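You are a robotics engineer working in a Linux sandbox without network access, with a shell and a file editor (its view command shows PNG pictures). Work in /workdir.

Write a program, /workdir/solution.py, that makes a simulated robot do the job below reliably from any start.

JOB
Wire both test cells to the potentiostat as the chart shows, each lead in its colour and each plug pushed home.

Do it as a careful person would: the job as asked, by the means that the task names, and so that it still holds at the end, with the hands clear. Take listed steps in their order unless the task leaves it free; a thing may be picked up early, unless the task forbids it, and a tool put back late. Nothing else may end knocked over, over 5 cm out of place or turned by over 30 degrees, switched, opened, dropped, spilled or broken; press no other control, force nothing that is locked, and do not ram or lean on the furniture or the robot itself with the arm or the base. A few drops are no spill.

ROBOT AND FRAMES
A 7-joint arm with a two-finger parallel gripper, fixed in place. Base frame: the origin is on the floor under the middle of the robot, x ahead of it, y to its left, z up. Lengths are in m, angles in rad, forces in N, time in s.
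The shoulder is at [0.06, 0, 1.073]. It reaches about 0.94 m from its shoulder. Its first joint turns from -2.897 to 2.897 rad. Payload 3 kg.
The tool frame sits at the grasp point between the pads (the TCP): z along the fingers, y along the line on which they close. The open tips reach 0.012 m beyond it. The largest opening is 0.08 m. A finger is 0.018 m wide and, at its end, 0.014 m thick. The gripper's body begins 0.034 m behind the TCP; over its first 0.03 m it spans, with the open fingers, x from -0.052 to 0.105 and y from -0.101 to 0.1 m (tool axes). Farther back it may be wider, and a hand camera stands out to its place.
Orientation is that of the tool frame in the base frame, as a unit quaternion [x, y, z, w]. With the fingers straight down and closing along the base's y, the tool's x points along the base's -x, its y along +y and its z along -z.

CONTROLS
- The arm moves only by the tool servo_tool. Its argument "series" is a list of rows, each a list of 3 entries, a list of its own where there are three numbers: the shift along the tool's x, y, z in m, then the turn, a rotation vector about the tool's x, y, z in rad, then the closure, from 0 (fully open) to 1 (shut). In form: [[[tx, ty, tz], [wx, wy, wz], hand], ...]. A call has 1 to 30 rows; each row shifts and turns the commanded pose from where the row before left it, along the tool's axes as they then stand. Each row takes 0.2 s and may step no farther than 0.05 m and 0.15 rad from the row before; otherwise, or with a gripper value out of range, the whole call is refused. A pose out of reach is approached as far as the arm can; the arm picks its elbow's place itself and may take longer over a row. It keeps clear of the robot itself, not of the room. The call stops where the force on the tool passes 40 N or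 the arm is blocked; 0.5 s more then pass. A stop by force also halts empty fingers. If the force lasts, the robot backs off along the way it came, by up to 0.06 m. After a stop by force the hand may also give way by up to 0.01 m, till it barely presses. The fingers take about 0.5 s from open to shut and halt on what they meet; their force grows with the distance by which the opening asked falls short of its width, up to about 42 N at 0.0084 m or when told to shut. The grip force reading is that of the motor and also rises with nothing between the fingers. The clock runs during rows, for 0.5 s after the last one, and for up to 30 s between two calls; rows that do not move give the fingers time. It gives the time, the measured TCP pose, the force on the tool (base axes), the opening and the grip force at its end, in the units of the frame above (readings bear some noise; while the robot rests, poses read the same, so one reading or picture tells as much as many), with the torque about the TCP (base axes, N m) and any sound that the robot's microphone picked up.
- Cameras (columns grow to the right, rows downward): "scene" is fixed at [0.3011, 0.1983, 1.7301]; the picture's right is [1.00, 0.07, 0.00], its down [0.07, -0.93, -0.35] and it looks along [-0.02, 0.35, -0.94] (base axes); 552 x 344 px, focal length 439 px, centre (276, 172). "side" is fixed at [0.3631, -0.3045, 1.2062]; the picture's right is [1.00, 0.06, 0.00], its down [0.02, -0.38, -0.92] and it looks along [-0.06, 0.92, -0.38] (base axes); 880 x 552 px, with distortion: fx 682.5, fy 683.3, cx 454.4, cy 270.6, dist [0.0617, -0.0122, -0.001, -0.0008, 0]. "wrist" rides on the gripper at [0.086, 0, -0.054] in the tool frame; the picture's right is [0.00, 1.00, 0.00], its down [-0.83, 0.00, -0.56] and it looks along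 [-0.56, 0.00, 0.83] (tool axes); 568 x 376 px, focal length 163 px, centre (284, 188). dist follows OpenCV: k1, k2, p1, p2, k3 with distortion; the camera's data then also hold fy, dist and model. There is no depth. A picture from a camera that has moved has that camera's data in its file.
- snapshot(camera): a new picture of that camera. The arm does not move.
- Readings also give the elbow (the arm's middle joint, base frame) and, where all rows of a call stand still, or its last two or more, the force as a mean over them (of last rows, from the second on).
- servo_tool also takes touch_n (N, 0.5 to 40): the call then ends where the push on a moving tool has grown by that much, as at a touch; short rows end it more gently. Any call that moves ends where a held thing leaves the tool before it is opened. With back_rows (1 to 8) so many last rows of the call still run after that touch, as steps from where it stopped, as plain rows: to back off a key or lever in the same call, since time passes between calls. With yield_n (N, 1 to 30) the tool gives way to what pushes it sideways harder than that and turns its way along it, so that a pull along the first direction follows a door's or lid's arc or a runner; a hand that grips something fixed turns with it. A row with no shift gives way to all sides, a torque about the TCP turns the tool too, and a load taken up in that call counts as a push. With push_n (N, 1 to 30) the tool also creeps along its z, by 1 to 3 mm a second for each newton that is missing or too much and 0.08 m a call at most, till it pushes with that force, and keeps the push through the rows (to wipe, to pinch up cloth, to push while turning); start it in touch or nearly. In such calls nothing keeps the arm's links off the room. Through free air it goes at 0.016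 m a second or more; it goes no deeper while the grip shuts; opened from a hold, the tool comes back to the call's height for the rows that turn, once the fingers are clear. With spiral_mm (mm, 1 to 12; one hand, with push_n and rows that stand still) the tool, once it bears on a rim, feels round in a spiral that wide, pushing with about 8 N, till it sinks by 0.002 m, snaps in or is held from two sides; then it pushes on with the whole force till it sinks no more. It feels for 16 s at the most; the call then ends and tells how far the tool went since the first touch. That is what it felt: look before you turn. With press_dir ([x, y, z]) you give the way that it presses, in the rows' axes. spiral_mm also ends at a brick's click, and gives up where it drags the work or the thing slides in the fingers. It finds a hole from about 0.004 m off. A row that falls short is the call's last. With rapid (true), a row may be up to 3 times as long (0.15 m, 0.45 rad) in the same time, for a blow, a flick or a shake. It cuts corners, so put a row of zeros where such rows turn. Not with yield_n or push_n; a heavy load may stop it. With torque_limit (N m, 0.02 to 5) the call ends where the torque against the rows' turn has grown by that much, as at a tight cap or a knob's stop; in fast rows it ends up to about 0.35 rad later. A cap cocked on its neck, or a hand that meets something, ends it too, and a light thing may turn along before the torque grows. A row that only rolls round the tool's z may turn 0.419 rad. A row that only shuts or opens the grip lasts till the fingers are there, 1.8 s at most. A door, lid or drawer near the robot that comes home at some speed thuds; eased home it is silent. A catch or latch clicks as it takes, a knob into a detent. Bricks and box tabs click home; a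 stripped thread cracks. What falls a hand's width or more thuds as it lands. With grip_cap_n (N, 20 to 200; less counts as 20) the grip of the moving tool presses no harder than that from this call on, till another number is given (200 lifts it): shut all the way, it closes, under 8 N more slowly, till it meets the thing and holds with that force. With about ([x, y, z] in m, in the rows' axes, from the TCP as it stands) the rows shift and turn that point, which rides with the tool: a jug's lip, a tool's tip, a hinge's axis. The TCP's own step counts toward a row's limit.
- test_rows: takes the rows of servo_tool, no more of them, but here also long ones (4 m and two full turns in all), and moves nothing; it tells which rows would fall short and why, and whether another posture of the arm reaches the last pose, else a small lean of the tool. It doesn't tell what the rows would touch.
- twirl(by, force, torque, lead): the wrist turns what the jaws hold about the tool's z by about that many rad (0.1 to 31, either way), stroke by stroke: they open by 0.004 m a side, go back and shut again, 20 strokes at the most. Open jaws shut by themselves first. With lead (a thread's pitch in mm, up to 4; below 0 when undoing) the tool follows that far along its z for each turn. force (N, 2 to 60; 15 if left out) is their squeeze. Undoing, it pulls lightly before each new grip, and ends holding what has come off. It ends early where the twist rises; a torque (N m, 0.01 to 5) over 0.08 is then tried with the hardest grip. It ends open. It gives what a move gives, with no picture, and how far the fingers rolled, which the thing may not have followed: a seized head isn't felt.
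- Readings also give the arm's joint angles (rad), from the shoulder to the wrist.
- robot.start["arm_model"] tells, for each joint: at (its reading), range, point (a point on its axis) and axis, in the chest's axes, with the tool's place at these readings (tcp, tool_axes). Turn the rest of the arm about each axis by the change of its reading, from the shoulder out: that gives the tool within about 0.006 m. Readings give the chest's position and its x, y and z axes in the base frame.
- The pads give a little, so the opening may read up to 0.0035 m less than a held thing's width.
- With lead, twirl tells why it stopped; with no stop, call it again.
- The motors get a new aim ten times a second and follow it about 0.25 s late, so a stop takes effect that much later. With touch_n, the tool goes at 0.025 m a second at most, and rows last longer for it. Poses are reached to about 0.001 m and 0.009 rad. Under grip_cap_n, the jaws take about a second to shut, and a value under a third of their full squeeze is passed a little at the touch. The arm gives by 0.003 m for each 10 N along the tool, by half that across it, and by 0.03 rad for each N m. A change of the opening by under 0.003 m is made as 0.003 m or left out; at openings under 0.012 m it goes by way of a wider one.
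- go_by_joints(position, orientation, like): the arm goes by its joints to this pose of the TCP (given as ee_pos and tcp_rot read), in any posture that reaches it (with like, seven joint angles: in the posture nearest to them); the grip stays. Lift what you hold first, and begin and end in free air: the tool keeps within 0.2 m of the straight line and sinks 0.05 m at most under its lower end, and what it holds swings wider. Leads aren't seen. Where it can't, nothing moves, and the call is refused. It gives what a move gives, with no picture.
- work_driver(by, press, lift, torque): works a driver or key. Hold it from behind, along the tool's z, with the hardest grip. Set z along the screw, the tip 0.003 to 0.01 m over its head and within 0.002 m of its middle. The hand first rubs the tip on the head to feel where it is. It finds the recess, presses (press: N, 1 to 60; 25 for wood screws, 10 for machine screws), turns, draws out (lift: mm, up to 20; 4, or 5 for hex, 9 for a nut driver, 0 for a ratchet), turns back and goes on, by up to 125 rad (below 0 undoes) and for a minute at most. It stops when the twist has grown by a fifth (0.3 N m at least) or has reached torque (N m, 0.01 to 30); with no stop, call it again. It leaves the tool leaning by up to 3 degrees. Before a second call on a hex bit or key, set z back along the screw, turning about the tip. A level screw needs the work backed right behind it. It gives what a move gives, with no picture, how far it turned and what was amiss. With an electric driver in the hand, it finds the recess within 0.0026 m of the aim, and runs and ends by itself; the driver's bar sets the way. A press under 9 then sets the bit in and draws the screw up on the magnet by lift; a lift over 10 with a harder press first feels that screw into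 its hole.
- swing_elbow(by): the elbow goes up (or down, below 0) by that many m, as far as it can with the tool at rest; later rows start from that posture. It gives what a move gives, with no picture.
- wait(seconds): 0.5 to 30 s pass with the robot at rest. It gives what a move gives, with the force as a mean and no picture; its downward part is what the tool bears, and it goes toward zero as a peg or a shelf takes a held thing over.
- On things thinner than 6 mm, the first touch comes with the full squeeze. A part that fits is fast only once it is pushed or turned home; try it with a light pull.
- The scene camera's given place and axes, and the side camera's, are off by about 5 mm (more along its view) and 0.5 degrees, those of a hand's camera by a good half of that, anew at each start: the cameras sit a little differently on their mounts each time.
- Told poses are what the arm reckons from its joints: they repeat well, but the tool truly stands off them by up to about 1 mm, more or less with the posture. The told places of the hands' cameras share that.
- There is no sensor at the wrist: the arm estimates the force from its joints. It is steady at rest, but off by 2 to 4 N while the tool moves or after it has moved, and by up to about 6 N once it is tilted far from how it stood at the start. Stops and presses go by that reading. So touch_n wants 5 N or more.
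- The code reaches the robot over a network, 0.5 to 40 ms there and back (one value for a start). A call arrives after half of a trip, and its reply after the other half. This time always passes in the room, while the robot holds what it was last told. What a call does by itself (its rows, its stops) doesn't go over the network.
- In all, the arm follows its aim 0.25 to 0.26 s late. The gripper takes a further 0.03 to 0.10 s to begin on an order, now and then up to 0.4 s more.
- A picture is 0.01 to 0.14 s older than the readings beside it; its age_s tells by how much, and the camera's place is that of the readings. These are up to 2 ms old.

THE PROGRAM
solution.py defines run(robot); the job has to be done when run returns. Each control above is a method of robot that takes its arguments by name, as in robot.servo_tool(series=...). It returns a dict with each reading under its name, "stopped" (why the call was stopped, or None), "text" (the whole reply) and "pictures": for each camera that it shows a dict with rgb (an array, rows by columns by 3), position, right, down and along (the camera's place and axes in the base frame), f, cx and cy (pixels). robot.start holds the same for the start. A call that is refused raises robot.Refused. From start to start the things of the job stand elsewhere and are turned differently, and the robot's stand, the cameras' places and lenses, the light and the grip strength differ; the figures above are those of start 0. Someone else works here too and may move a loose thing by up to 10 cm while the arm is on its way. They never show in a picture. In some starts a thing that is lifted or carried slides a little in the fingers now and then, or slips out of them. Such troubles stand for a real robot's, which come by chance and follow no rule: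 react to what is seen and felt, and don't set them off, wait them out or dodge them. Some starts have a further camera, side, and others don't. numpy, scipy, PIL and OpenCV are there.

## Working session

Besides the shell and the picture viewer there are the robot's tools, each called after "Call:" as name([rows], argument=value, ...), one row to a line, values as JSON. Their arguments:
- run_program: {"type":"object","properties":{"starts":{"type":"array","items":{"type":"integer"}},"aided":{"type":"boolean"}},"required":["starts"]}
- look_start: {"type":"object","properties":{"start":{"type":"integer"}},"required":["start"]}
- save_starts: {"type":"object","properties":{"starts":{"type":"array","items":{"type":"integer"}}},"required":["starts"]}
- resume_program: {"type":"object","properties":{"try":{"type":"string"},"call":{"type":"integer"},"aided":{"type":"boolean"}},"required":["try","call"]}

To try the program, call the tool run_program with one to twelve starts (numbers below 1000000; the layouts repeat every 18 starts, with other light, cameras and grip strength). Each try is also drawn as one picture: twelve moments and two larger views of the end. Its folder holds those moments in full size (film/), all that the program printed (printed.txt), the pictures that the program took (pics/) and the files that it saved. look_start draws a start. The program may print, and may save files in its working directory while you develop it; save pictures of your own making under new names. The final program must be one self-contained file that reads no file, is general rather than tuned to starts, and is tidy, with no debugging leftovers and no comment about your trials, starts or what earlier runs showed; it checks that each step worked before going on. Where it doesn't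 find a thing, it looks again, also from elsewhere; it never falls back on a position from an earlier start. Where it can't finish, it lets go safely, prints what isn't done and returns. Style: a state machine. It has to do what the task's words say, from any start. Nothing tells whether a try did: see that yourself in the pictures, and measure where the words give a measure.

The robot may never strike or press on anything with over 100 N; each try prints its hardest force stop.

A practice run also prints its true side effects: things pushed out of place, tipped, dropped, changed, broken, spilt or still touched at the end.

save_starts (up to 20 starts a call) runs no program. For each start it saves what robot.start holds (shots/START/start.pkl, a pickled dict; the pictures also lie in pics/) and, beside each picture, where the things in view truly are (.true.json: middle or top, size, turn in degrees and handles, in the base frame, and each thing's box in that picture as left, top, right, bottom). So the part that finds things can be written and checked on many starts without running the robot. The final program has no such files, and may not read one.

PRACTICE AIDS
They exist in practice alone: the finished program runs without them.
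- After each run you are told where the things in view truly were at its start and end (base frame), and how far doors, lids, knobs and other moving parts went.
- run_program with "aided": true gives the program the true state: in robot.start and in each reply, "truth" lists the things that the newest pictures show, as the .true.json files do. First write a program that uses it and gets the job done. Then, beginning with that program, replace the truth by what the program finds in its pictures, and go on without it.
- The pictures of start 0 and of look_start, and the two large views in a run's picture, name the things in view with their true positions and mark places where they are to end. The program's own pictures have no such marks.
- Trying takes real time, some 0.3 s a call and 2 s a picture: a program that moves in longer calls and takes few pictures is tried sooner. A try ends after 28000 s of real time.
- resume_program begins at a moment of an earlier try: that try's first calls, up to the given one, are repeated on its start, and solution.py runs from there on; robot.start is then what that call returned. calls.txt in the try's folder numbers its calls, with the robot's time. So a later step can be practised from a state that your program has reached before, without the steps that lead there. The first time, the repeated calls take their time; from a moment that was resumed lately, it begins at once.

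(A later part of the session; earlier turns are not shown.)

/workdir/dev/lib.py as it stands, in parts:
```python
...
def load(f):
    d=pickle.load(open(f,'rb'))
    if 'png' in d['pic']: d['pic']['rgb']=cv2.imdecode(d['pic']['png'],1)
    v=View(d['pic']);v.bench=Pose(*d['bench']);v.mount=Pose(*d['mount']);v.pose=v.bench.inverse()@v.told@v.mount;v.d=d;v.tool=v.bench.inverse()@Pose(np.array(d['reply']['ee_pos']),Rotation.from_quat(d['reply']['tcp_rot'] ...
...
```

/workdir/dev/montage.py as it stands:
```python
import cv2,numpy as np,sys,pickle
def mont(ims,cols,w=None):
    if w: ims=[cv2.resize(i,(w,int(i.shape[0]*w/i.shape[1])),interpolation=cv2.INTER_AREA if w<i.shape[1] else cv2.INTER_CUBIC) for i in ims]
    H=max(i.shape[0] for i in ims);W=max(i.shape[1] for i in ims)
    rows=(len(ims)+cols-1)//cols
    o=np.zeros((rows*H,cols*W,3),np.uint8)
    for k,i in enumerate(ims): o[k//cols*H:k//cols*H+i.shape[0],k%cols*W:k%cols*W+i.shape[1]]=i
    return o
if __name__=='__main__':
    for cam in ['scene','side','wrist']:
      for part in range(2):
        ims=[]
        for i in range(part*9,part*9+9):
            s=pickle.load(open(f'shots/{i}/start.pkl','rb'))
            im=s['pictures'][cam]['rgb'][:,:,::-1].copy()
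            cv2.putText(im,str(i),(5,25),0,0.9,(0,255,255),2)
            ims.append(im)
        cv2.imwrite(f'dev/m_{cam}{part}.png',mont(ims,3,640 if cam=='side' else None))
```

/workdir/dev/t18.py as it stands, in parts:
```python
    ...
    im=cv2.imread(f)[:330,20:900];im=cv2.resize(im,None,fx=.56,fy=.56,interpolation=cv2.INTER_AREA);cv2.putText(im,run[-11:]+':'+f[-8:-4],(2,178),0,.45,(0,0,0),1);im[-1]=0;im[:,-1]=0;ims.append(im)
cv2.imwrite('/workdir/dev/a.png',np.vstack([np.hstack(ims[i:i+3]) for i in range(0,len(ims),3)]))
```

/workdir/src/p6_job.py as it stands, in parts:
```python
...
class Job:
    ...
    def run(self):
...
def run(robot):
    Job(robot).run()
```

```bash
cd /workdir; ls runs/018_start200/pics | tail -24 | tr '\n' ' '; cat runs/018_start200/pics/754_wrist.json | head -30; tail -3 runs/018_start200/calls.txt
```

```text
724_wrist.json 724_wrist.png 734_wrist.json 734_wrist.png 736_wrist.json 736_wrist.png 738_wrist.json 738_wrist.png 740_wrist.json 740_wrist.png 742_wrist.json 742_wrist.png 744_wrist.json 744_wrist.png 746_wrist.json 746_wrist.png 748_wrist.json 748_wrist.png 750_wrist.json 750_wrist.png 752_wrist.json 752_wrist.png 754_wrist.json 754_wrist.png {"position": [0.0903, 0.6752, 0.9297], "right": [-0.7076, 0.7066, 0.0022], "down": [0.5861, 0.5852, 0.5605], "along": [0.3948, 0.3979, -0.8282], "f": 162.9, "cx": 284.0, "cy": 188.0, "age_s": 0.03}697 1182.0 s snapshot
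698 1183.7 s servo_tool
699 1183.7 s snapshot
```

```bash
cd /workdir; cat > dev/ends.py <<'EOF'
"""ends.py RUN: tile the last survey's picture of the right-hand side for each start of a run."""
import sys, glob, json, cv2, numpy as np
tiles = []
for d in sorted(glob.glob(f'/workdir/runs/{sys.argv[1]}_start*')):
    js = sorted(glob.glob(d + '/pics/*_wrist.json'), key=lambda p: int(p.split('/')[-1].split('_')[0]))[-6:]
    cams = [json.load(open(j)) for j in js]
    # bench x runs against the picture's right; the higher look nearest the right end
    along = [-np.dot(c['position'], cams[0]['right']) for c in cams]
    order = np.argsort(along)[::-1]
    k = max(order[:4], key=lambda k: (round(cams[k]['position'][2], 2), along[k]))
    im = cv2.imread(js[k][:-4] + 'png')[40:290, 150:420]
    im = cv2.resize(cv2.rotate(im, cv2.ROTATE_180), None, fx=1.6, fy=1.6, interpolation=cv2.INTER_CUBIC)
    cv2.putText(im, d.split('start')[-1], (4, 20), 0, 0.7, (0, 255, 255), 2)
    tiles.append(im)
while len(tiles) % 4: tiles.append(tiles[0] * 0)
cv2.imwrite('/workdir/dev/a.png', np.vstack([np.hstack(tiles[i:i + 4]) for i in range(0, len(tiles), 4)]))
EOF
python dev/ends.py 018
```

```text
(no output)
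```

View /workdir/dev/a.png

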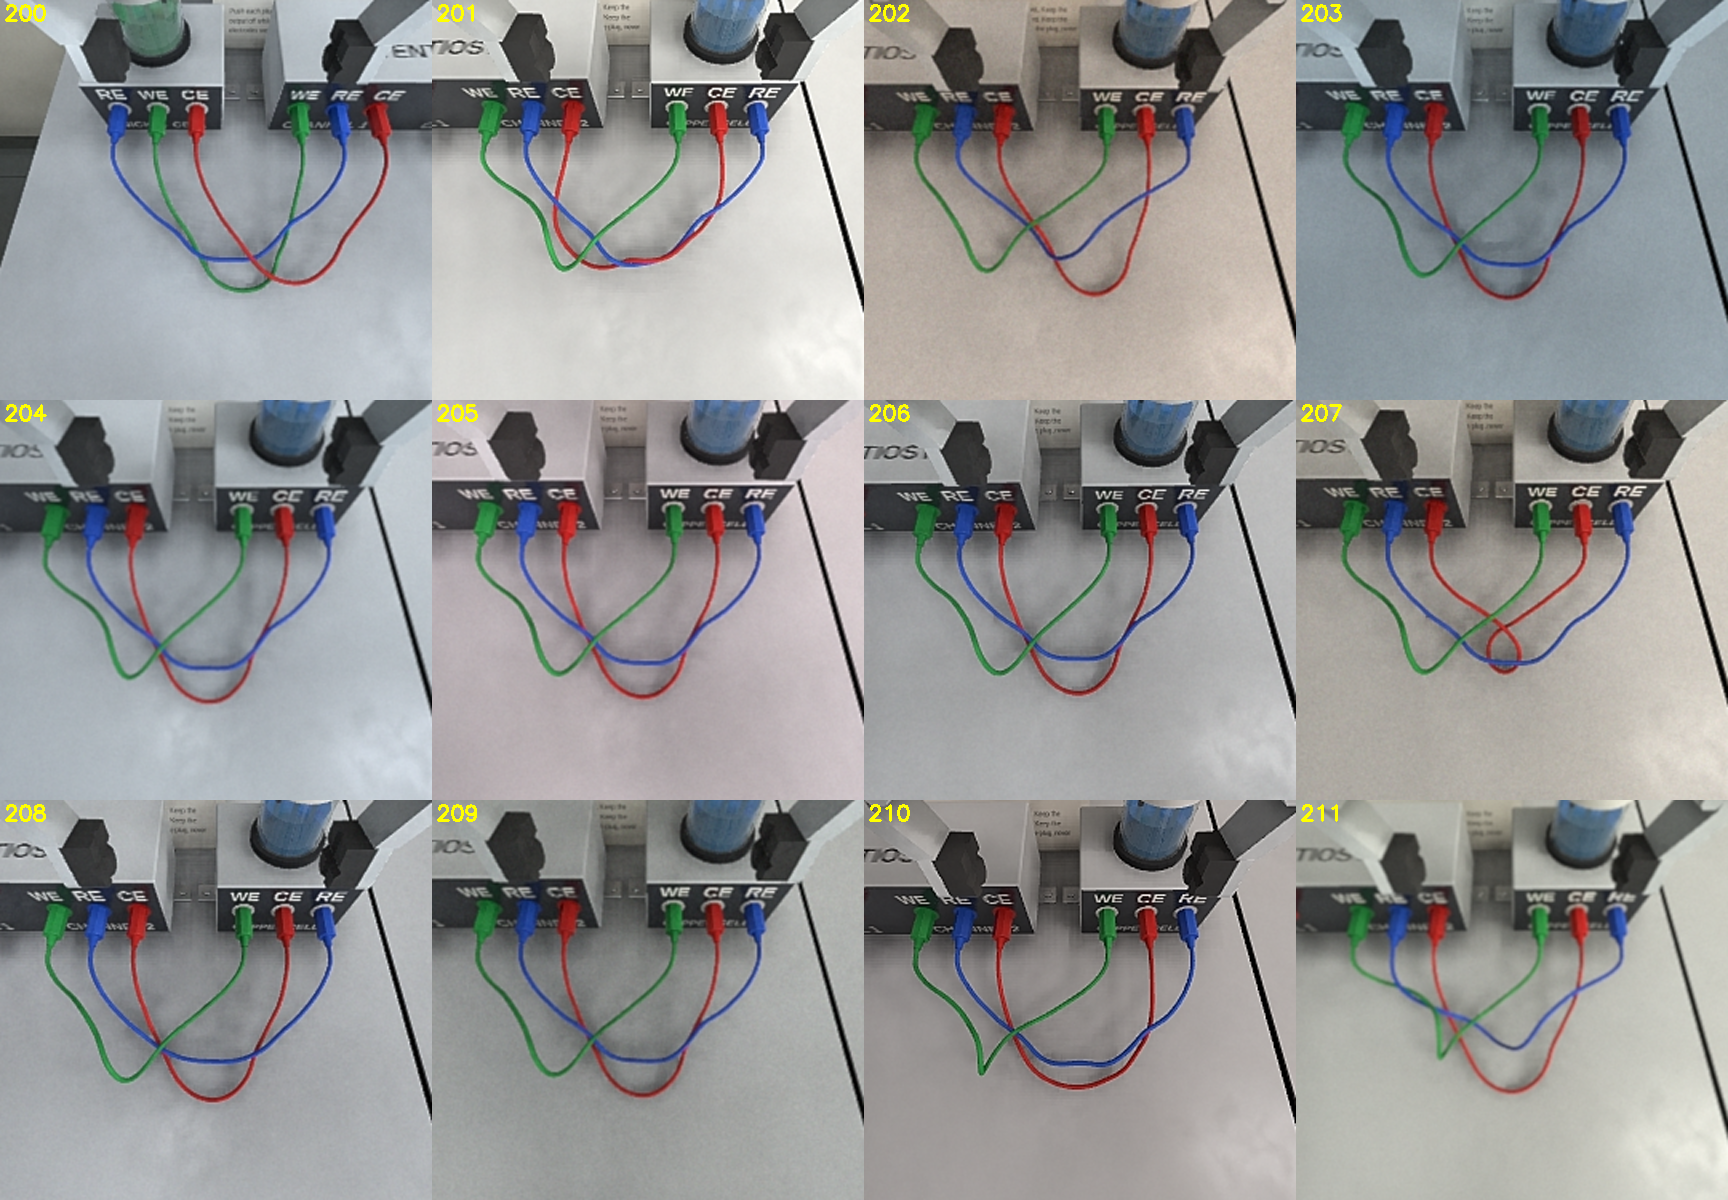

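```bash
cd /workdir; python - <<'EOF'
import cv2, numpy as np
ims=[cv2.resize(cv2.rotate(cv2.imread(f'runs/018_start200/pics/{n}_wrist.png')[20:320,110:460],cv2.ROTATE_180),None,fx=1.6,fy=1.6,interpolation=cv2.INTER_CUBIC) for n in (734,736,738,740,742,744)]
cv2.imwrite('dev/a.png',np.vstack([np.hstack(ims[:3]),np.hstack(ims[3:])]))
EOF
```

```text
(no output)
```

View /workdir/dev/a.png

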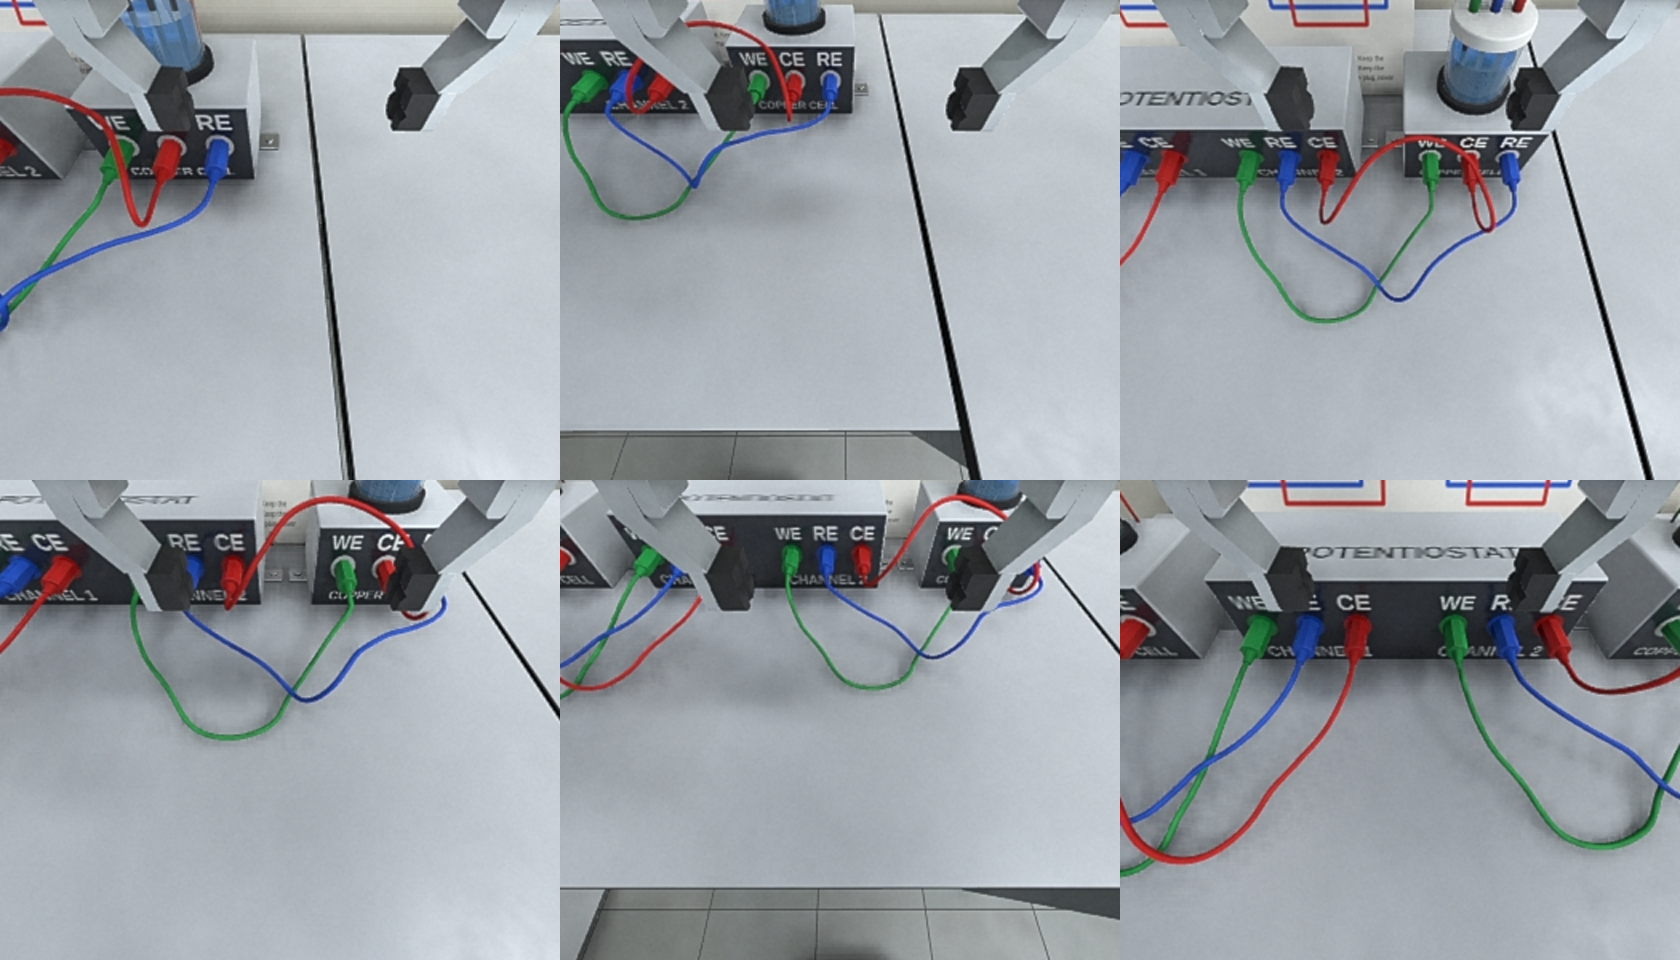

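Call:
run_program(starts=[212,213,214,215,216,217,518,1234,4322,7771,20018,90014])

```text
start 212: the program ran to its end; ended at 922 s after 591 calls; force stops 0; side effects: none; picture: runs/019_start212/film.png
truly, at the start (base frame, m): green lead middle [0.441, 0.424, 0.739]; green plug middle [0.544, 0.468, 0.743], turned -83.0 degrees; green plug middle [0.551, 0.408, 0.743], turned -83.0 degrees; blue lead middle [0.434, 0.301, 0.74]; blue plug middle [0.535, 0.343, 0.743], turned -84.0 degrees; blue plug middle [0.547, 0.289, 0.743], turned -83.0 degrees; red lead middle [0.327, 0.588, 0.738]; red plug middle [0.436, 0.561, 0.743], turned -119.0 degrees; red plug middle [0.407, 0.509, 0.743], turned -119.0 degrees; green lead middle [0.431, -0.075, 0.739]; green plug middle [0.523, -0.011, 0.743], turned -71.0 degrees; green plug middle [0.543, -0.068, 0.743], turned -71.0 degrees; blue lead middle [0.461, 0.234, 0.74]; blue plug middle [0.568, 0.237, 0.743], turned -108.0 degrees; blue plug middle [0.563, 0.175, 0.743], turned -105.0 degrees; red lead middle [0.429, 0.066, 0.739]
truly, at the end (base frame, m): green lead middle [0.513, 0.458, 0.758]; green plug middle [0.613, 0.53, 0.78], turned -90.0 degrees; green plug middle [0.613, 0.385, 0.78], turned -90.0 degrees; blue lead middle [0.523, 0.458, 0.765]; blue plug middle [0.613, 0.57, 0.78], turned -90.0 degrees; blue plug middle [0.613, 0.345, 0.78], turned -90.0 degrees; red lead middle [0.524, 0.398, 0.78]; red plug middle [0.613, 0.305, 0.78], turned -90.0 degrees; red plug middle [0.613, 0.49, 0.78], turned -90.0 degrees; green lead middle [0.525, 0.132, 0.779]; green plug middle [0.613, 0.04, 0.78], turned -90.0 degrees; green plug middle [0.613, 0.225, 0.78], turned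 -90.0 degrees; blue lead middle [0.524, 0.072, 0.763]; blue plug middle [0.613, 0.185, 0.78], turned -90.0 degrees; blue plug middle [0.613, -0.04, 0.78], turned -90.0 degrees; red lead middle [0.513, 0.074, 0.757]
Both cells are wired and all plugs are home.

start 213: the program ran to its end; ended at 810 s after 458 calls; force stops 0; side effects: none; picture: runs/019_start213/film.png
truly, at the start (base frame, m): green lead middle [0.078, 0.617, 0.739]; green plug middle [0.154, 0.7, 0.743], turned -58.0 degrees; green plug middle [0.185, 0.649, 0.743], turned -58.0 degrees; blue lead middle [0.169, 0.514, 0.739]; blue plug middle [0.237, 0.604, 0.743], turned -53.0 degrees; blue plug middle [0.273, 0.556, 0.743], turned -53.0 degrees; red lead middle [-0.04, 0.641, 0.739]; red plug middle [0.023, 0.734, 0.743], turned -50.0 degrees; red plug middle [0.062, 0.688, 0.743], turned -50.0 degrees; green lead middle [0.412, 0.269, 0.739]; green plug middle [0.507, 0.325, 0.743], turned -75.0 degrees; green plug middle [0.524, 0.267, 0.743], turned -75.0 degrees; blue lead middle [0.27, 0.365, 0.739]; blue plug middle [0.31, 0.47, 0.743], turned -36.0 degrees; blue plug middle [0.358, 0.434, 0.743], turned -36.0 degrees; red lead middle [0.365, 0.253, 0.74]
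truly, at the end (base frame, m): green lead middle [0.145, 0.651, 0.757]; green plug middle [0.165, 0.773, 0.78], turned -45.0 degrees; green plug middle [0.267, 0.67, 0.78], turned -45.0 degrees; blue lead middle [0.153, 0.659, 0.763]; blue plug middle [0.136, 0.801, 0.78], turned -45.0 degrees; blue plug middle [0.295, 0.642, 0.78], turned -45.0 degrees; red lead middle [0.195, 0.617, 0.777]; red plug middle [0.324, 0.614, 0.78], turned -45.0 degrees; red plug middle [0.193, 0.744, 0.78], turned -45.0 degrees; green lead middle [0.383, 0.429, 0.779]; green plug middle [0.511, 0.426, 0.78], turned -45.0 degrees; green plug middle [0.38, 0.557, 0.78], turned -45.0 degrees; blue lead middle [0.425, 0.386, 0.764]; blue plug middle [0.409, 0.529, 0.78], turned -45.0 degrees; blue plug middle [0.568, 0.37, 0.78], turned -45.0 degrees; red lead middle [0.417, 0.379, 0.758]
Both cells are wired and all plugs are home.

start 214: the program ran to its end; ended at 887 s after 488 calls; force stops 0; side effects: none; picture: runs/019_start214/film.png
truly, at the start (base frame, m): green lead middle [0.035, 0.484, 0.739]; green plug middle [0.067, 0.592, 0.743], turned -33.0 degrees; green plug middle [0.118, 0.559, 0.743], turned -33.0 degrees; blue lead middle [0.147, 0.501, 0.739]; blue plug middle [0.178, 0.609, 0.743], turned -32.0 degrees; blue plug middle [0.229, 0.578, 0.743], turned -32.0 degrees; red lead middle [0.021, 0.611, 0.739]; red plug middle [0.028, 0.723, 0.743], turned -19.0 degrees; red plug middle [0.085, 0.704, 0.743], turned -19.0 degrees; green lead middle [0.382, 0.173, 0.74]; green plug middle [0.442, 0.269, 0.743], turned -48.0 degrees; green plug middle [0.482, 0.222, 0.743], turned -48.0 degrees; blue lead middle [0.171, 0.398, 0.739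]; blue plug middle [0.271, 0.449, 0.743], turned -78.0 degrees; blue plug middle [0.283, 0.39, 0.743], turned -78.0 degrees; red lead middle [0.373, 0.267, 0.739]
truly, at the end (base frame, m): green lead middle [0.11, 0.615, 0.757]; green plug middle [0.129, 0.737, 0.78], turned -45.0 degrees; green plug middle [0.232, 0.635, 0.78], turned -45.0 degrees; blue lead middle [0.116, 0.626, 0.762]; blue plug middle [0.101, 0.766, 0.78], turned -45.0 degrees; blue plug middle [0.26, 0.607, 0.78], turned -45.0 degrees; red lead middle [0.16, 0.581, 0.777]; red plug middle [0.288, 0.578, 0.78], turned -45.0 degrees; red plug middle [0.158, 0.709, 0.78], turned -45.0 degrees; green lead middle [0.348, 0.393, 0.777]; green plug middle [0.476, 0.391, 0.78], turned -45.0 degrees; green plug middle [0.345, 0.522, 0.78], turned -45.0 degrees; blue lead middle [0.39, 0.351, 0.764]; blue plug middle [0.373, 0.493, 0.78], turned -45.0 degrees; blue plug middle [0.532, 0.335, 0.78], turned -45.0 degrees; red lead middle [0.382, 0.343, 0.758]
Both cells are wired and all plugs are home.

start 215: the program ran to its end; ended at 30 s after 66 calls; force stops 0; side effects: none; picture: runs/019_start215/film.png
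truly, at the start (base frame, m): green lead middle [-0.047, 0.545, 0.739]; green plug middle [0.045, 0.609, 0.743], turned -71.0 degrees; green plug middle [0.064, 0.552, 0.743], turned -71.0 degrees; blue lead middle [0.101, 0.502, 0.739]; blue plug middle [0.173, 0.588, 0.743], turned -56.0 degrees; blue plug middle [0.207, 0.539, 0.743], turned -56.0 degrees; red lead middle [-0.097, 0.715, 0.739]; red plug middle [-0.006, 0.781, 0.743], turned -70.0 degrees; red plug middle [0.015, 0.724, 0.743], turned -70.0 degrees; green lead middle [0.358, 0.246, 0.739]; green plug middle [0.396, 0.352, 0.743], turned -36.0 degrees; green plug middle [0.445, 0.317, 0.743], turned -36.0 degrees; blue lead middle [0.24, 0.407, 0.739]; blue plug middle [0.257, 0.517, 0.743], turned -27.0 degrees; blue plug middle [0.312, 0.493, 0.743], turned -24.0 degrees; red lead middle [0.227, 0.353, 0.74]
truly, at the end (base frame, m): green lead middle [-0.047, 0.545, 0.739]; green plug middle [0.045, 0.609, 0.743], turned -71.0 degrees; green plug middle [0.064, 0.552, 0.743], turned -71.0 degrees; blue lead middle [0.101, 0.502, 0.739]; blue plug middle [0.173, 0.588, 0.743], turned -56.0 degrees; blue plug middle [0.207, 0.539, 0.743], turned -56.0 degrees; red lead middle [-0.097, 0.715, 0.739]; red plug middle [-0.006, 0.781, 0.743], turned -70.0 degrees; red plug middle [0.015, 0.724, 0.743], turned -70.0 degrees; green lead middle [0.358, 0.246, 0.739]; green plug middle [0.396, 0.352, 0.743], turned -36.0 degrees; green plug middle [0.445, 0.317, 0.743], turned -36.0 degrees; blue lead middle [0.24, 0.407, 0.739]; blue plug middle [0.257, 0.517, 0.743], turned -27.0 degrees; blue plug middle [0.312, 0.493, 0.743], turned -24.0 degrees; red lead middle [0.227, 0.353, 0.74]
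The chart or the cells could not be made out.
The chart or the cells could not be made out.
The chart or the cells could not be made out.
The chart or the cells could not be made out.
The chart or the cells could not be made out.
The chart or the cells could not be made out.
The chart or the cells could not be made out.
The chart or the cells could not be made out.
The chart or the cells could not be made out.
The chart or the cells could not be made out.
The chart or the cells could not be made out.
Not done: all of the wiring

start 216: the program ran to its end; ended at 760 s after 423 calls; force stops 0; side effects: none; picture: runs/019_start216/film.png
truly, at the start (base frame, m): green lead middle [0.17, 0.591, 0.739]; green plug middle [0.222, 0.69, 0.743], turned -44.0 degrees; green plug middle [0.266, 0.649, 0.743], turned -44.0 degrees; blue lead middle [0.232, 0.507, 0.739]; blue plug middle [0.308, 0.59, 0.743], turned -58.0 degrees; blue plug middle [0.34, 0.539, 0.743], turned -58.0 degrees; red lead middle [0.015, 0.69, 0.739]; red plug middle [0.091, 0.773, 0.743], turned -58.0 degrees; red plug middle [0.123, 0.722, 0.743], turned -58.0 degrees; green lead middle [0.495, 0.292, 0.739]; green plug middle [0.57, 0.375, 0.743], turned -58.0 degrees; green plug middle [0.602, 0.325, 0.743], turned -58.0 degrees; blue lead middle [0.38, 0.4, 0.739]; blue plug middle [0.395, 0.511, 0.743], turned -23.0 degrees; blue plug middle [0.45, 0.488, 0.743], turned -23.0 degrees; red lead middle [0.374, 0.261, 0.739]
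truly, at the end (base frame, m): green lead middle [0.216, 0.651, 0.757]; green plug middle [0.235, 0.773, 0.78], turned -45.0 degrees; green plug middle [0.338, 0.67, 0.78], turned -45.0 degrees; blue lead middle [0.223, 0.659, 0.764]; blue plug middle [0.207, 0.801, 0.78], turned -45.0 degrees; blue plug middle [0.366, 0.642, 0.78], turned -45.0 degrees; red lead middle [0.266, 0.617, 0.778]; red plug middle [0.394, 0.614, 0.78], turned -45.0 degrees; red plug middle [0.264, 0.744, 0.78], turned -45.0 degrees; green lead middle [0.455, 0.429, 0.778]; green plug middle [0.582, 0.426, 0.78], turned -45.0 degrees; green plug middle [0.451, 0.557, 0.78], turned -45.0 degrees; blue lead middle [0.495, 0.386, 0.764]; blue plug middle [0.479, 0.529, 0.78], turned -45.0 degrees; blue plug middle [0.638, 0.37, 0.78], turned -45.0 degrees; red lead middle [0.488, 0.378, 0.758]
Both cells are wired and all plugs are home.

start 217: the program ran to its end; ended at 1039 s after 558 calls; force stops 0; side effects: none; picture: runs/019_start217/film.png
truly, at the start (base frame, m): green lead middle [0.323, 0.482, 0.739]; green plug middle [0.371, 0.584, 0.743], turned -41.0 degrees; green plug middle [0.416, 0.545, 0.743], turned -41.0 degrees; blue lead middle [0.381, 0.368, 0.739]; blue plug middle [0.452, 0.455, 0.743], turned -55.0 degrees; blue plug middle [0.487, 0.406, 0.743], turned -55.0 degrees; red lead middle [0.194, 0.575, 0.739]; red plug middle [0.245, 0.675, 0.743], turned -42.0 degrees; red plug middle [0.29, 0.635, 0.743], turned -42.0 degrees; green lead middle [0.693, 0.094, 0.739]; green plug middle [0.735, 0.197, 0.743], turned -38.0 degrees; green plug middle [0.783, 0.161, 0.743], turned -38.0 degrees; blue lead middle [0.445, 0.276, 0.739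]; blue plug middle [0.507, 0.369, 0.743], turned -50.0 degrees; blue plug middle [0.546, 0.323, 0.743], turned -50.0 degrees; red lead middle [0.566, 0.235, 0.739]
truly, at the end (base frame, m): green lead middle [0.357, 0.509, 0.758]; green plug middle [0.377, 0.631, 0.78], turned -45.0 degrees; green plug middle [0.479, 0.529, 0.78], turned -45.0 degrees; blue lead middle [0.364, 0.517, 0.765]; blue plug middle [0.349, 0.66, 0.78], turned -45.0 degrees; blue plug middle [0.507, 0.5, 0.78], turned -46.0 degrees; red lead middle [0.411, 0.476, 0.78]; red plug middle [0.536, 0.472, 0.78], turned -46.0 degrees; red plug middle [0.405, 0.603, 0.78], turned -44.0 degrees; green lead middle [0.597, 0.288, 0.779]; green plug middle [0.723, 0.285, 0.78], turned -45.0 degrees; green plug middle [0.593, 0.416, 0.78], turned -45.0 degrees; blue lead middle [0.636, 0.245, 0.764]; blue plug middle [0.621, 0.387, 0.78], turned -45.0 degrees; blue plug middle [0.78, 0.228, 0.78], turned -46.0 degrees; red lead middle [0.629, 0.237, 0.758]
The plug stuck before it was home.
The plug did not go in.
Both cells are wired and all plugs are home.

start 518: the program ran to its end; ended at 969 s after 605 calls; force stops 0; side effects: none; picture: runs/019_start518/film.png
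truly, at the start (base frame, m): green lead middle [0.441, 0.424, 0.739]; green plug middle [0.544, 0.468, 0.743], turned -83.0 degrees; green plug middle [0.551, 0.408, 0.743], turned -83.0 degrees; blue lead middle [0.434, 0.301, 0.74]; blue plug middle [0.535, 0.343, 0.743], turned -84.0 degrees; blue plug middle [0.547, 0.289, 0.743], turned -83.0 degrees; red lead middle [0.327, 0.588, 0.738]; red plug middle [0.436, 0.561, 0.743], turned -119.0 degrees; red plug middle [0.407, 0.509, 0.743], turned -119.0 degrees; green lead middle [0.431, -0.075, 0.739]; green plug middle [0.523, -0.011, 0.743], turned -71.0 degrees; green plug middle [0.543, -0.068, 0.743], turned -71.0 degrees; blue lead middle [0.461, 0.234, 0.74]; blue plug middle [0.568, 0.237, 0.743], turned -108.0 degrees; blue plug middle [0.563, 0.175, 0.743], turned -105.0 degrees; red lead middle [0.429, 0.066, 0.739]
truly, at the end (base frame, m): green lead middle [0.513, 0.458, 0.758]; green plug middle [0.613, 0.53, 0.78], turned -90.0 degrees; green plug middle [0.613, 0.385, 0.78], turned -90.0 degrees; blue lead middle [0.523, 0.458, 0.764]; blue plug middle [0.613, 0.57, 0.78], turned -90.0 degrees; blue plug middle [0.613, 0.345, 0.78], turned -90.0 degrees; red lead middle [0.524, 0.398, 0.778]; red plug middle [0.613, 0.305, 0.78], turned -90.0 degrees; red plug middle [0.613, 0.49, 0.78], turned -90.0 degrees; green lead middle [0.525, 0.131, 0.778]; green plug middle [0.613, 0.04, 0.78], turned -90.0 degrees; green plug middle [0.613, 0.225, 0.78], turned -90.0 degrees; blue lead middle [0.524, 0.073, 0.763]; blue plug middle [0.613, 0.185, 0.78], turned -90.0 degrees; blue plug middle [0.613, -0.04, 0.78], turned -90.0 degrees; red lead middle [0.513, 0.074, 0.757]
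Both cells are wired and all plugs are home.

start 1234: the program ran to its end; ended at 909 s after 537 calls; force stops 0; side effects: none; picture: runs/019_start1234/film.png
truly, at the start (base frame, m): green lead middle [0.008, 0.5, 0.739]; green plug middle [0.029, 0.611, 0.743], turned -26.0 degrees; green plug middle [0.082, 0.584, 0.743], turned -26.0 degrees; blue lead middle [0.15, 0.506, 0.739]; blue plug middle [0.179, 0.615, 0.743], turned -31.0 degrees; blue plug middle [0.231, 0.584, 0.743], turned -31.0 degrees; red lead middle [-0.108, 0.66, 0.739]; red plug middle [-0.028, 0.739, 0.743], turned -61.0 degrees; red plug middle [0.001, 0.686, 0.743], turned -61.0 degrees; green lead middle [0.27, 0.222, 0.739]; green plug middle [0.36, 0.289, 0.743], turned -69.0 degrees; green plug middle [0.381, 0.233, 0.743], turned -69.0 degrees; blue lead middle [0.201, 0.45, 0.743]; blue plug middle [0.255, 0.548, 0.743], turned -45.0 degrees; blue plug middle [0.298, 0.506, 0.743], turned -45.0 degrees; red lead middle [0.19, 0.321, 0.739]
truly, at the end (base frame, m): green lead middle [0.075, 0.651, 0.758]; green plug middle [0.094, 0.773, 0.78], turned -45.0 degrees; green plug middle [0.197, 0.67, 0.78], turned -45.0 degrees; blue lead middle [0.082, 0.659, 0.764]; blue plug middle [0.066, 0.801, 0.78], turned -45.0 degrees; blue plug middle [0.225, 0.642, 0.78], turned -45.0 degrees; red lead middle [0.125, 0.617, 0.778]; red plug middle [0.253, 0.614, 0.78], turned -45.0 degrees; red plug middle [0.122, 0.744, 0.78], turned -45.0 degrees; green lead middle [0.312, 0.432, 0.774]; green plug middle [0.44, 0.426, 0.78], turned -45.0 degrees; green plug middle [0.31, 0.557, 0.78], turned -45.0 degrees; blue lead middle [0.355, 0.387, 0.759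]; blue plug middle [0.338, 0.529, 0.78], turned -45.0 degrees; blue plug middle [0.497, 0.37, 0.78], turned -46.0 degrees; red lead middle [0.397, 0.375, 0.807]
A plug had to be drawn clear first.
Both cells are wired and all plugs are home.

start 4322: the program ran to its end; ended at 1320 s after 853 calls; force stops 0; side effects: none; picture: runs/019_start4322/film.png
truly, at the start (base frame, m): green lead middle [0.107, 0.601, 0.739]; green plug middle [0.191, 0.673, 0.743], turned -66.0 degrees; green plug middle [0.218, 0.62, 0.743], turned -66.0 degrees; blue lead middle [0.272, 0.508, 0.739]; blue plug middle [0.293, 0.617, 0.743], turned -25.0 degrees; blue plug middle [0.342, 0.595, 0.743], turned -26.0 degrees; red lead middle [0.098, 0.671, 0.74]; red plug middle [0.135, 0.777, 0.743], turned -35.0 degrees; red plug middle [0.184, 0.742, 0.743], turned -36.0 degrees; green lead middle [0.364, 0.266, 0.739]; green plug middle [0.447, 0.342, 0.743], turned -63.0 degrees; green plug middle [0.474, 0.289, 0.743], turned -63.0 degrees; blue lead middle [0.318, 0.452, 0.74]; blue plug middle [0.416, 0.505, 0.743], turned -75.0 degrees; blue plug middle [0.426, 0.465, 0.743], turned -70.0 degrees; red lead middle [0.475, 0.319, 0.745]
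truly, at the end (base frame, m): green lead middle [0.215, 0.652, 0.757]; green plug middle [0.235, 0.773, 0.78], turned -45.0 degrees; green plug middle [0.337, 0.67, 0.78], turned -46.0 degrees; blue lead middle [0.223, 0.659, 0.763]; blue plug middle [0.207, 0.801, 0.78], turned -45.0 degrees; blue plug middle [0.366, 0.642, 0.78], turned -45.0 degrees; red lead middle [0.266, 0.617, 0.78]; red plug middle [0.395, 0.614, 0.78], turned -45.0 degrees; red plug middle [0.264, 0.744, 0.78], turned -45.0 degrees; green lead middle [0.447, 0.429, 0.758]; green plug middle [0.451, 0.557, 0.78], turned -45.0 degrees; green plug middle [0.582, 0.426, 0.78], turned -45.0 degrees; blue lead middle [0.501, 0.391, 0.774]; blue plug middle [0.639, 0.37, 0.78], turned -45.0 degrees; blue plug middle [0.479, 0.529, 0.78], turned -45.0 degrees; red lead middle [0.541, 0.412, 0.815]
Both cells are wired and all plugs are home.

start 7771: the program ran to its end; ended at 951 s after 536 calls; force stops 0; side effects: none; picture: runs/019_start7771/film.png
truly, at the start (base frame, m): green lead middle [0.016, 0.521, 0.739]; green plug middle [0.054, 0.626, 0.743], turned -36.0 degrees; green plug middle [0.103, 0.591, 0.743], turned -36.0 degrees; blue lead middle [0.112, 0.45, 0.739]; blue plug middle [0.158, 0.552, 0.743], turned -40.0 degrees; blue plug middle [0.204, 0.514, 0.743], turned -40.0 degrees; red lead middle [-0.092, 0.779, 0.738]; red plug middle [0.011, 0.821, 0.743], turned -83.0 degrees; red plug middle [0.019, 0.762, 0.743], turned -83.0 degrees; green lead middle [0.388, 0.252, 0.739]; green plug middle [0.417, 0.361, 0.743], turned -31.0 degrees; green plug middle [0.468, 0.33, 0.743], turned -31.0 degrees; blue lead middle [0.238, 0.415, 0.739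]; blue plug middle [0.277, 0.519, 0.743], turned -35.0 degrees; blue plug middle [0.327, 0.485, 0.743], turned -35.0 degrees; red lead middle [0.277, 0.296, 0.739]
truly, at the end (base frame, m): green lead middle [0.075, 0.651, 0.757]; green plug middle [0.094, 0.773, 0.78], turned -44.0 degrees; green plug middle [0.197, 0.67, 0.78], turned -45.0 degrees; blue lead middle [0.091, 0.666, 0.769]; blue plug middle [0.225, 0.642, 0.78], turned -45.0 degrees; blue plug middle [0.066, 0.801, 0.78], turned -44.0 degrees; red lead middle [0.116, 0.62, 0.775]; red plug middle [0.253, 0.614, 0.78], turned -45.0 degrees; red plug middle [0.122, 0.744, 0.78], turned -45.0 degrees; green lead middle [0.325, 0.433, 0.773]; green plug middle [0.44, 0.426, 0.78], turned -45.0 degrees; green plug middle [0.31, 0.557, 0.78], turned -45.0 degrees; blue lead middle [0.351, 0.393, 0.771]; blue plug middle [0.497, 0.37, 0.78], turned -46.0 degrees; blue plug middle [0.338, 0.529, 0.78], turned -45.0 degrees; red lead middle [0.346, 0.379, 0.758]
The plug does not sit in the fingers as it should.
Both cells are wired and all plugs are home.

start 20018: the program ran to its end; ended at 1291 s after 795 calls; force stops 0; side effects: none; picture: runs/019_start20018/film.png
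truly, at the start (base frame, m): green lead middle [0.107, 0.601, 0.739]; green plug middle [0.191, 0.673, 0.743], turned -66.0 degrees; green plug middle [0.218, 0.62, 0.743], turned -66.0 degrees; blue lead middle [0.272, 0.508, 0.739]; blue plug middle [0.293, 0.617, 0.743], turned -25.0 degrees; blue plug middle [0.342, 0.595, 0.743], turned -26.0 degrees; red lead middle [0.098, 0.671, 0.74]; red plug middle [0.135, 0.777, 0.743], turned -35.0 degrees; red plug middle [0.184, 0.742, 0.743], turned -36.0 degrees; green lead middle [0.364, 0.266, 0.739]; green plug middle [0.447, 0.342, 0.743], turned -63.0 degrees; green plug middle [0.474, 0.289, 0.743], turned -63.0 degrees; blue lead middle [0.318, 0.452, 0.74]; blue plug middle [0.416, 0.505, 0.743], turned -75.0 degrees; blue plug middle [0.426, 0.465, 0.743], turned -70.0 degrees; red lead middle [0.475, 0.319, 0.745]
truly, at the end (base frame, m): green lead middle [0.218, 0.649, 0.758]; green plug middle [0.235, 0.773, 0.78], turned -45.0 degrees; green plug middle [0.338, 0.67, 0.78], turned -46.0 degrees; blue lead middle [0.223, 0.659, 0.763]; blue plug middle [0.207, 0.801, 0.78], turned -45.0 degrees; blue plug middle [0.366, 0.642, 0.78], turned -45.0 degrees; red lead middle [0.26, 0.611, 0.764]; red plug middle [0.263, 0.744, 0.78], turned -45.0 degrees; red plug middle [0.394, 0.614, 0.78], turned -45.0 degrees; green lead middle [0.447, 0.426, 0.762]; green plug middle [0.451, 0.557, 0.78], turned -45.0 degrees; green plug middle [0.582, 0.426, 0.78], turned -46.0 degrees; blue lead middle [0.5, 0.392, 0.778]; blue plug middle [0.638, 0.37, 0.78], turned -45.0 degrees; blue plug middle [0.479, 0.529, 0.78], turned -45.0 degrees; red lead middle [0.487, 0.379, 0.76]
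Both cells are wired and all plugs are home.

start 90014: the program ran to its end; ended at 923 s after 584 calls; force stops 0; side effects: none; picture: runs/019_start90014/film.png
truly, at the start (base frame, m): green lead middle [0.441, 0.424, 0.739]; green plug middle [0.544, 0.468, 0.743], turned -83.0 degrees; green plug middle [0.551, 0.408, 0.743], turned -83.0 degrees; blue lead middle [0.434, 0.301, 0.74]; blue plug middle [0.535, 0.343, 0.743], turned -84.0 degrees; blue plug middle [0.547, 0.289, 0.743], turned -83.0 degrees; red lead middle [0.327, 0.588, 0.738]; red plug middle [0.436, 0.561, 0.743], turned -119.0 degrees; red plug middle [0.407, 0.509, 0.743], turned -119.0 degrees; green lead middle [0.431, -0.075, 0.739]; green plug middle [0.523, -0.011, 0.743], turned -71.0 degrees; green plug middle [0.543, -0.068, 0.743], turned -71.0 degrees; blue lead middle [0.461, 0.234, 0.74]; blue plug middle [0.568, 0.237, 0.743], turned -108.0 degrees; blue plug middle [0.563, 0.175, 0.743], turned -105.0 degrees; red lead middle [0.429, 0.066, 0.739]
truly, at the end (base frame, m): green lead middle [0.513, 0.458, 0.757]; green plug middle [0.613, 0.53, 0.78], turned -90.0 degrees; green plug middle [0.613, 0.385, 0.78], turned -90.0 degrees; blue lead middle [0.524, 0.458, 0.764]; blue plug middle [0.613, 0.57, 0.78], turned -90.0 degrees; blue plug middle [0.613, 0.345, 0.78], turned -90.0 degrees; red lead middle [0.524, 0.398, 0.778]; red plug middle [0.613, 0.305, 0.78], turned -90.0 degrees; red plug middle [0.613, 0.49, 0.78], turned -90.0 degrees; green lead middle [0.526, 0.131, 0.779]; green plug middle [0.613, 0.04, 0.78], turned -90.0 degrees; green plug middle [0.613, 0.225, 0.78], turned -90.0 degrees; blue lead middle [0.524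, 0.072, 0.763]; blue plug middle [0.613, 0.185, 0.78], turned -90.0 degrees; blue plug middle [0.613, -0.04, 0.78], turned -90.0 degrees; red lead middle [0.513, 0.074, 0.758]
Both cells are wired and all plugs are home.
```

```bash
cd /workdir; ls runs/019_start215/pics | head -30 | tr '\n' ' '; python - <<'EOF'
import cv2, numpy as np, glob
fs=sorted(glob.glob('runs/019_start215/pics/*_wrist.png'))[:4]
print(fs)
ims=[cv2.resize(cv2.imread(f),None,fx=1.5,fy=1.5,interpolation=cv2.INTER_CUBIC) for f in fs]
cv2.imwrite('dev/a.png',np.vstack([np.hstack(ims[:2]),np.hstack(ims[2:])]))
EOF
cat dev/t23.py; cat dev/lib.py
```

```text
000_scene.json 000_scene.png 000_side.json 000_side.png 000_wrist.json 000_wrist.png 002_wrist.json 002_wrist.png 004_wrist.json 004_wrist.png 007_wrist.json 007_wrist.png 009_wrist.json 009_wrist.png 011_wrist.json 011_wrist.png 013_wrist.json 013_wrist.png 015_wrist.json 015_wrist.png 017_wrist.json 017_wrist.png 019_wrist.json 019_wrist.png 022_wrist.json 022_wrist.png 024_wrist.json 024_wrist.png 026_wrist.json 026_wrist.png ['runs/019_start215/pics/000_wrist.png', 'runs/019_start215/pics/002_wrist.png', 'runs/019_start215/pics/004_wrist.png', 'runs/019_start215/pics/007_wrist.png']
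from lib import *
import lib
out=[]
def tr(kind,reply,x=None):
    if kind=='chart': out.append(x)
lib.trace=tr
for run in sorted(glob.glob('/workdir/runs/01[0456]_start*')):
    res=[]
    for f in sorted(glob.glob(run+'/looks/*.pkl'))[:(3 if 'start30' in run else 1)]:
        v=load(f);fr=find_potentiostat(v)
        if not fr: res.append('nopot');continue
        v.pose=Pose(fr[0].at-SOCKET_HEIGHT*UP,fr[0].axes).inverse()@v.pose;out.clear()
        w=read_chart(v);o=np.array(out)
        res.append(f"{w==[(0,2,5),(0,8,10),(1,1,3),(1,6,9),(2,0,4),(2,7,11)]} {o[:,[0,2]].min() if len(o) else None} {o[:,1].max() if len(o) else None}")
    print(run[-11:],res)
import glob,pickle,sys,os
import numpy as np
np.set_printoptions(precision=4,suppress=True,linewidth=170)
sys.path.insert(0,'/workdir/dev')
from montage import mont
_src=''.join(open(f).read() for f in sorted(glob.glob('/workdir/src/p*.py')))
exec(compile(_src,'/workdir/dev/all.py','exec'),globals())
open('/workdir/dev/all.py','w').write(_src)
def start(i): return pickle.load(open(f'/workdir/shots/{i}/start.pkl','rb'))
exec(open('/workdir/dev/trace.py').read())
def trace(kind,reply,x=None): print(kind,x)
def load(f):
    d=pickle.load(open(f,'rb'))
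    if 'png' in d['pic']: d['pic']['rgb']=cv2.imdecode(d['pic']['png'],1)
    v=View(d['pic']);v.bench=Pose(*d['bench']);v.mount=Pose(*d['mount']);v.pose=v.bench.inverse()@v.told@v.mount;v.d=d;v.tool=v.bench.inverse()@Pose(np.array(d['reply']['ee_pos']),Rotation.from_quat(d['reply']['tcp_rot']).as_matrix());v.hide(v.tool,d['reply']['finger_gap']);return v
def looks(run): return [load(f) for f in sorted(glob.glob(f'/workdir/runs/{run}/looks/*.pkl'))]
def bgr(v): return np.clip(v.rgb,0,255).astype(np.uint8)[...,::-1].copy()
def caled(st):
    V=looks(f'004_start{st}');a,ax,f=pickle.load(open(f'/workdir/dev/cal{st}.pkl','rb'))
    B=V[0].bench@Pose(f[1,:3]-[0,0,.045],turn(np.arctan2(f[2,1]-f[0,1],f[2,0]-f[0,0])*UP))
    for v in V: v.bench=B;v.mount=Pose(a,ax);v.pose=B.inverse()@v.told@v.mount
    return V,B
def truths(v,t=None):
    B=v.bench
    return [(COLOUR_NAMES.index(x['name'].split()[0]),B.into(np.array(x['centre'])),wrap(np.radians(x['yaw'])-yaw_of(B.axes[:,1])),x['tilt']) for x in (t or v.d['truth']) if 'plug' in x['name']]
def overlay(v,params,z=8,r=25,extra=None):
    P=plug_pose(params);c=v.project(P.at).round().astype(int)
    im=cv2.copyMakeBorder(bgr(v),r,r,r,r,cv2.BORDER_CONSTANT)[max(c[1],0):max(c[1],0)+2*r,max(c[0],0):max(c[0],0)+2*r]
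    im=cv2.resize(im,None,fx=z,fy=z,interpolation=cv2.INTER_CUBIC)
    f=lambda px:((px-c+r+.5)*z-.5)
    h=cv2.convexHull(f(v.project(P.out(plug_corners()))).astype(np.int32));cv2.polylines(im,[h],True,(0,255,255),1)
    for y in (extra or []): cv2.circle(im,tuple(f(v.project(P.out(np.array([0,y,0])))).astype(int)),2,(255,0,255),-1)
    return im
```

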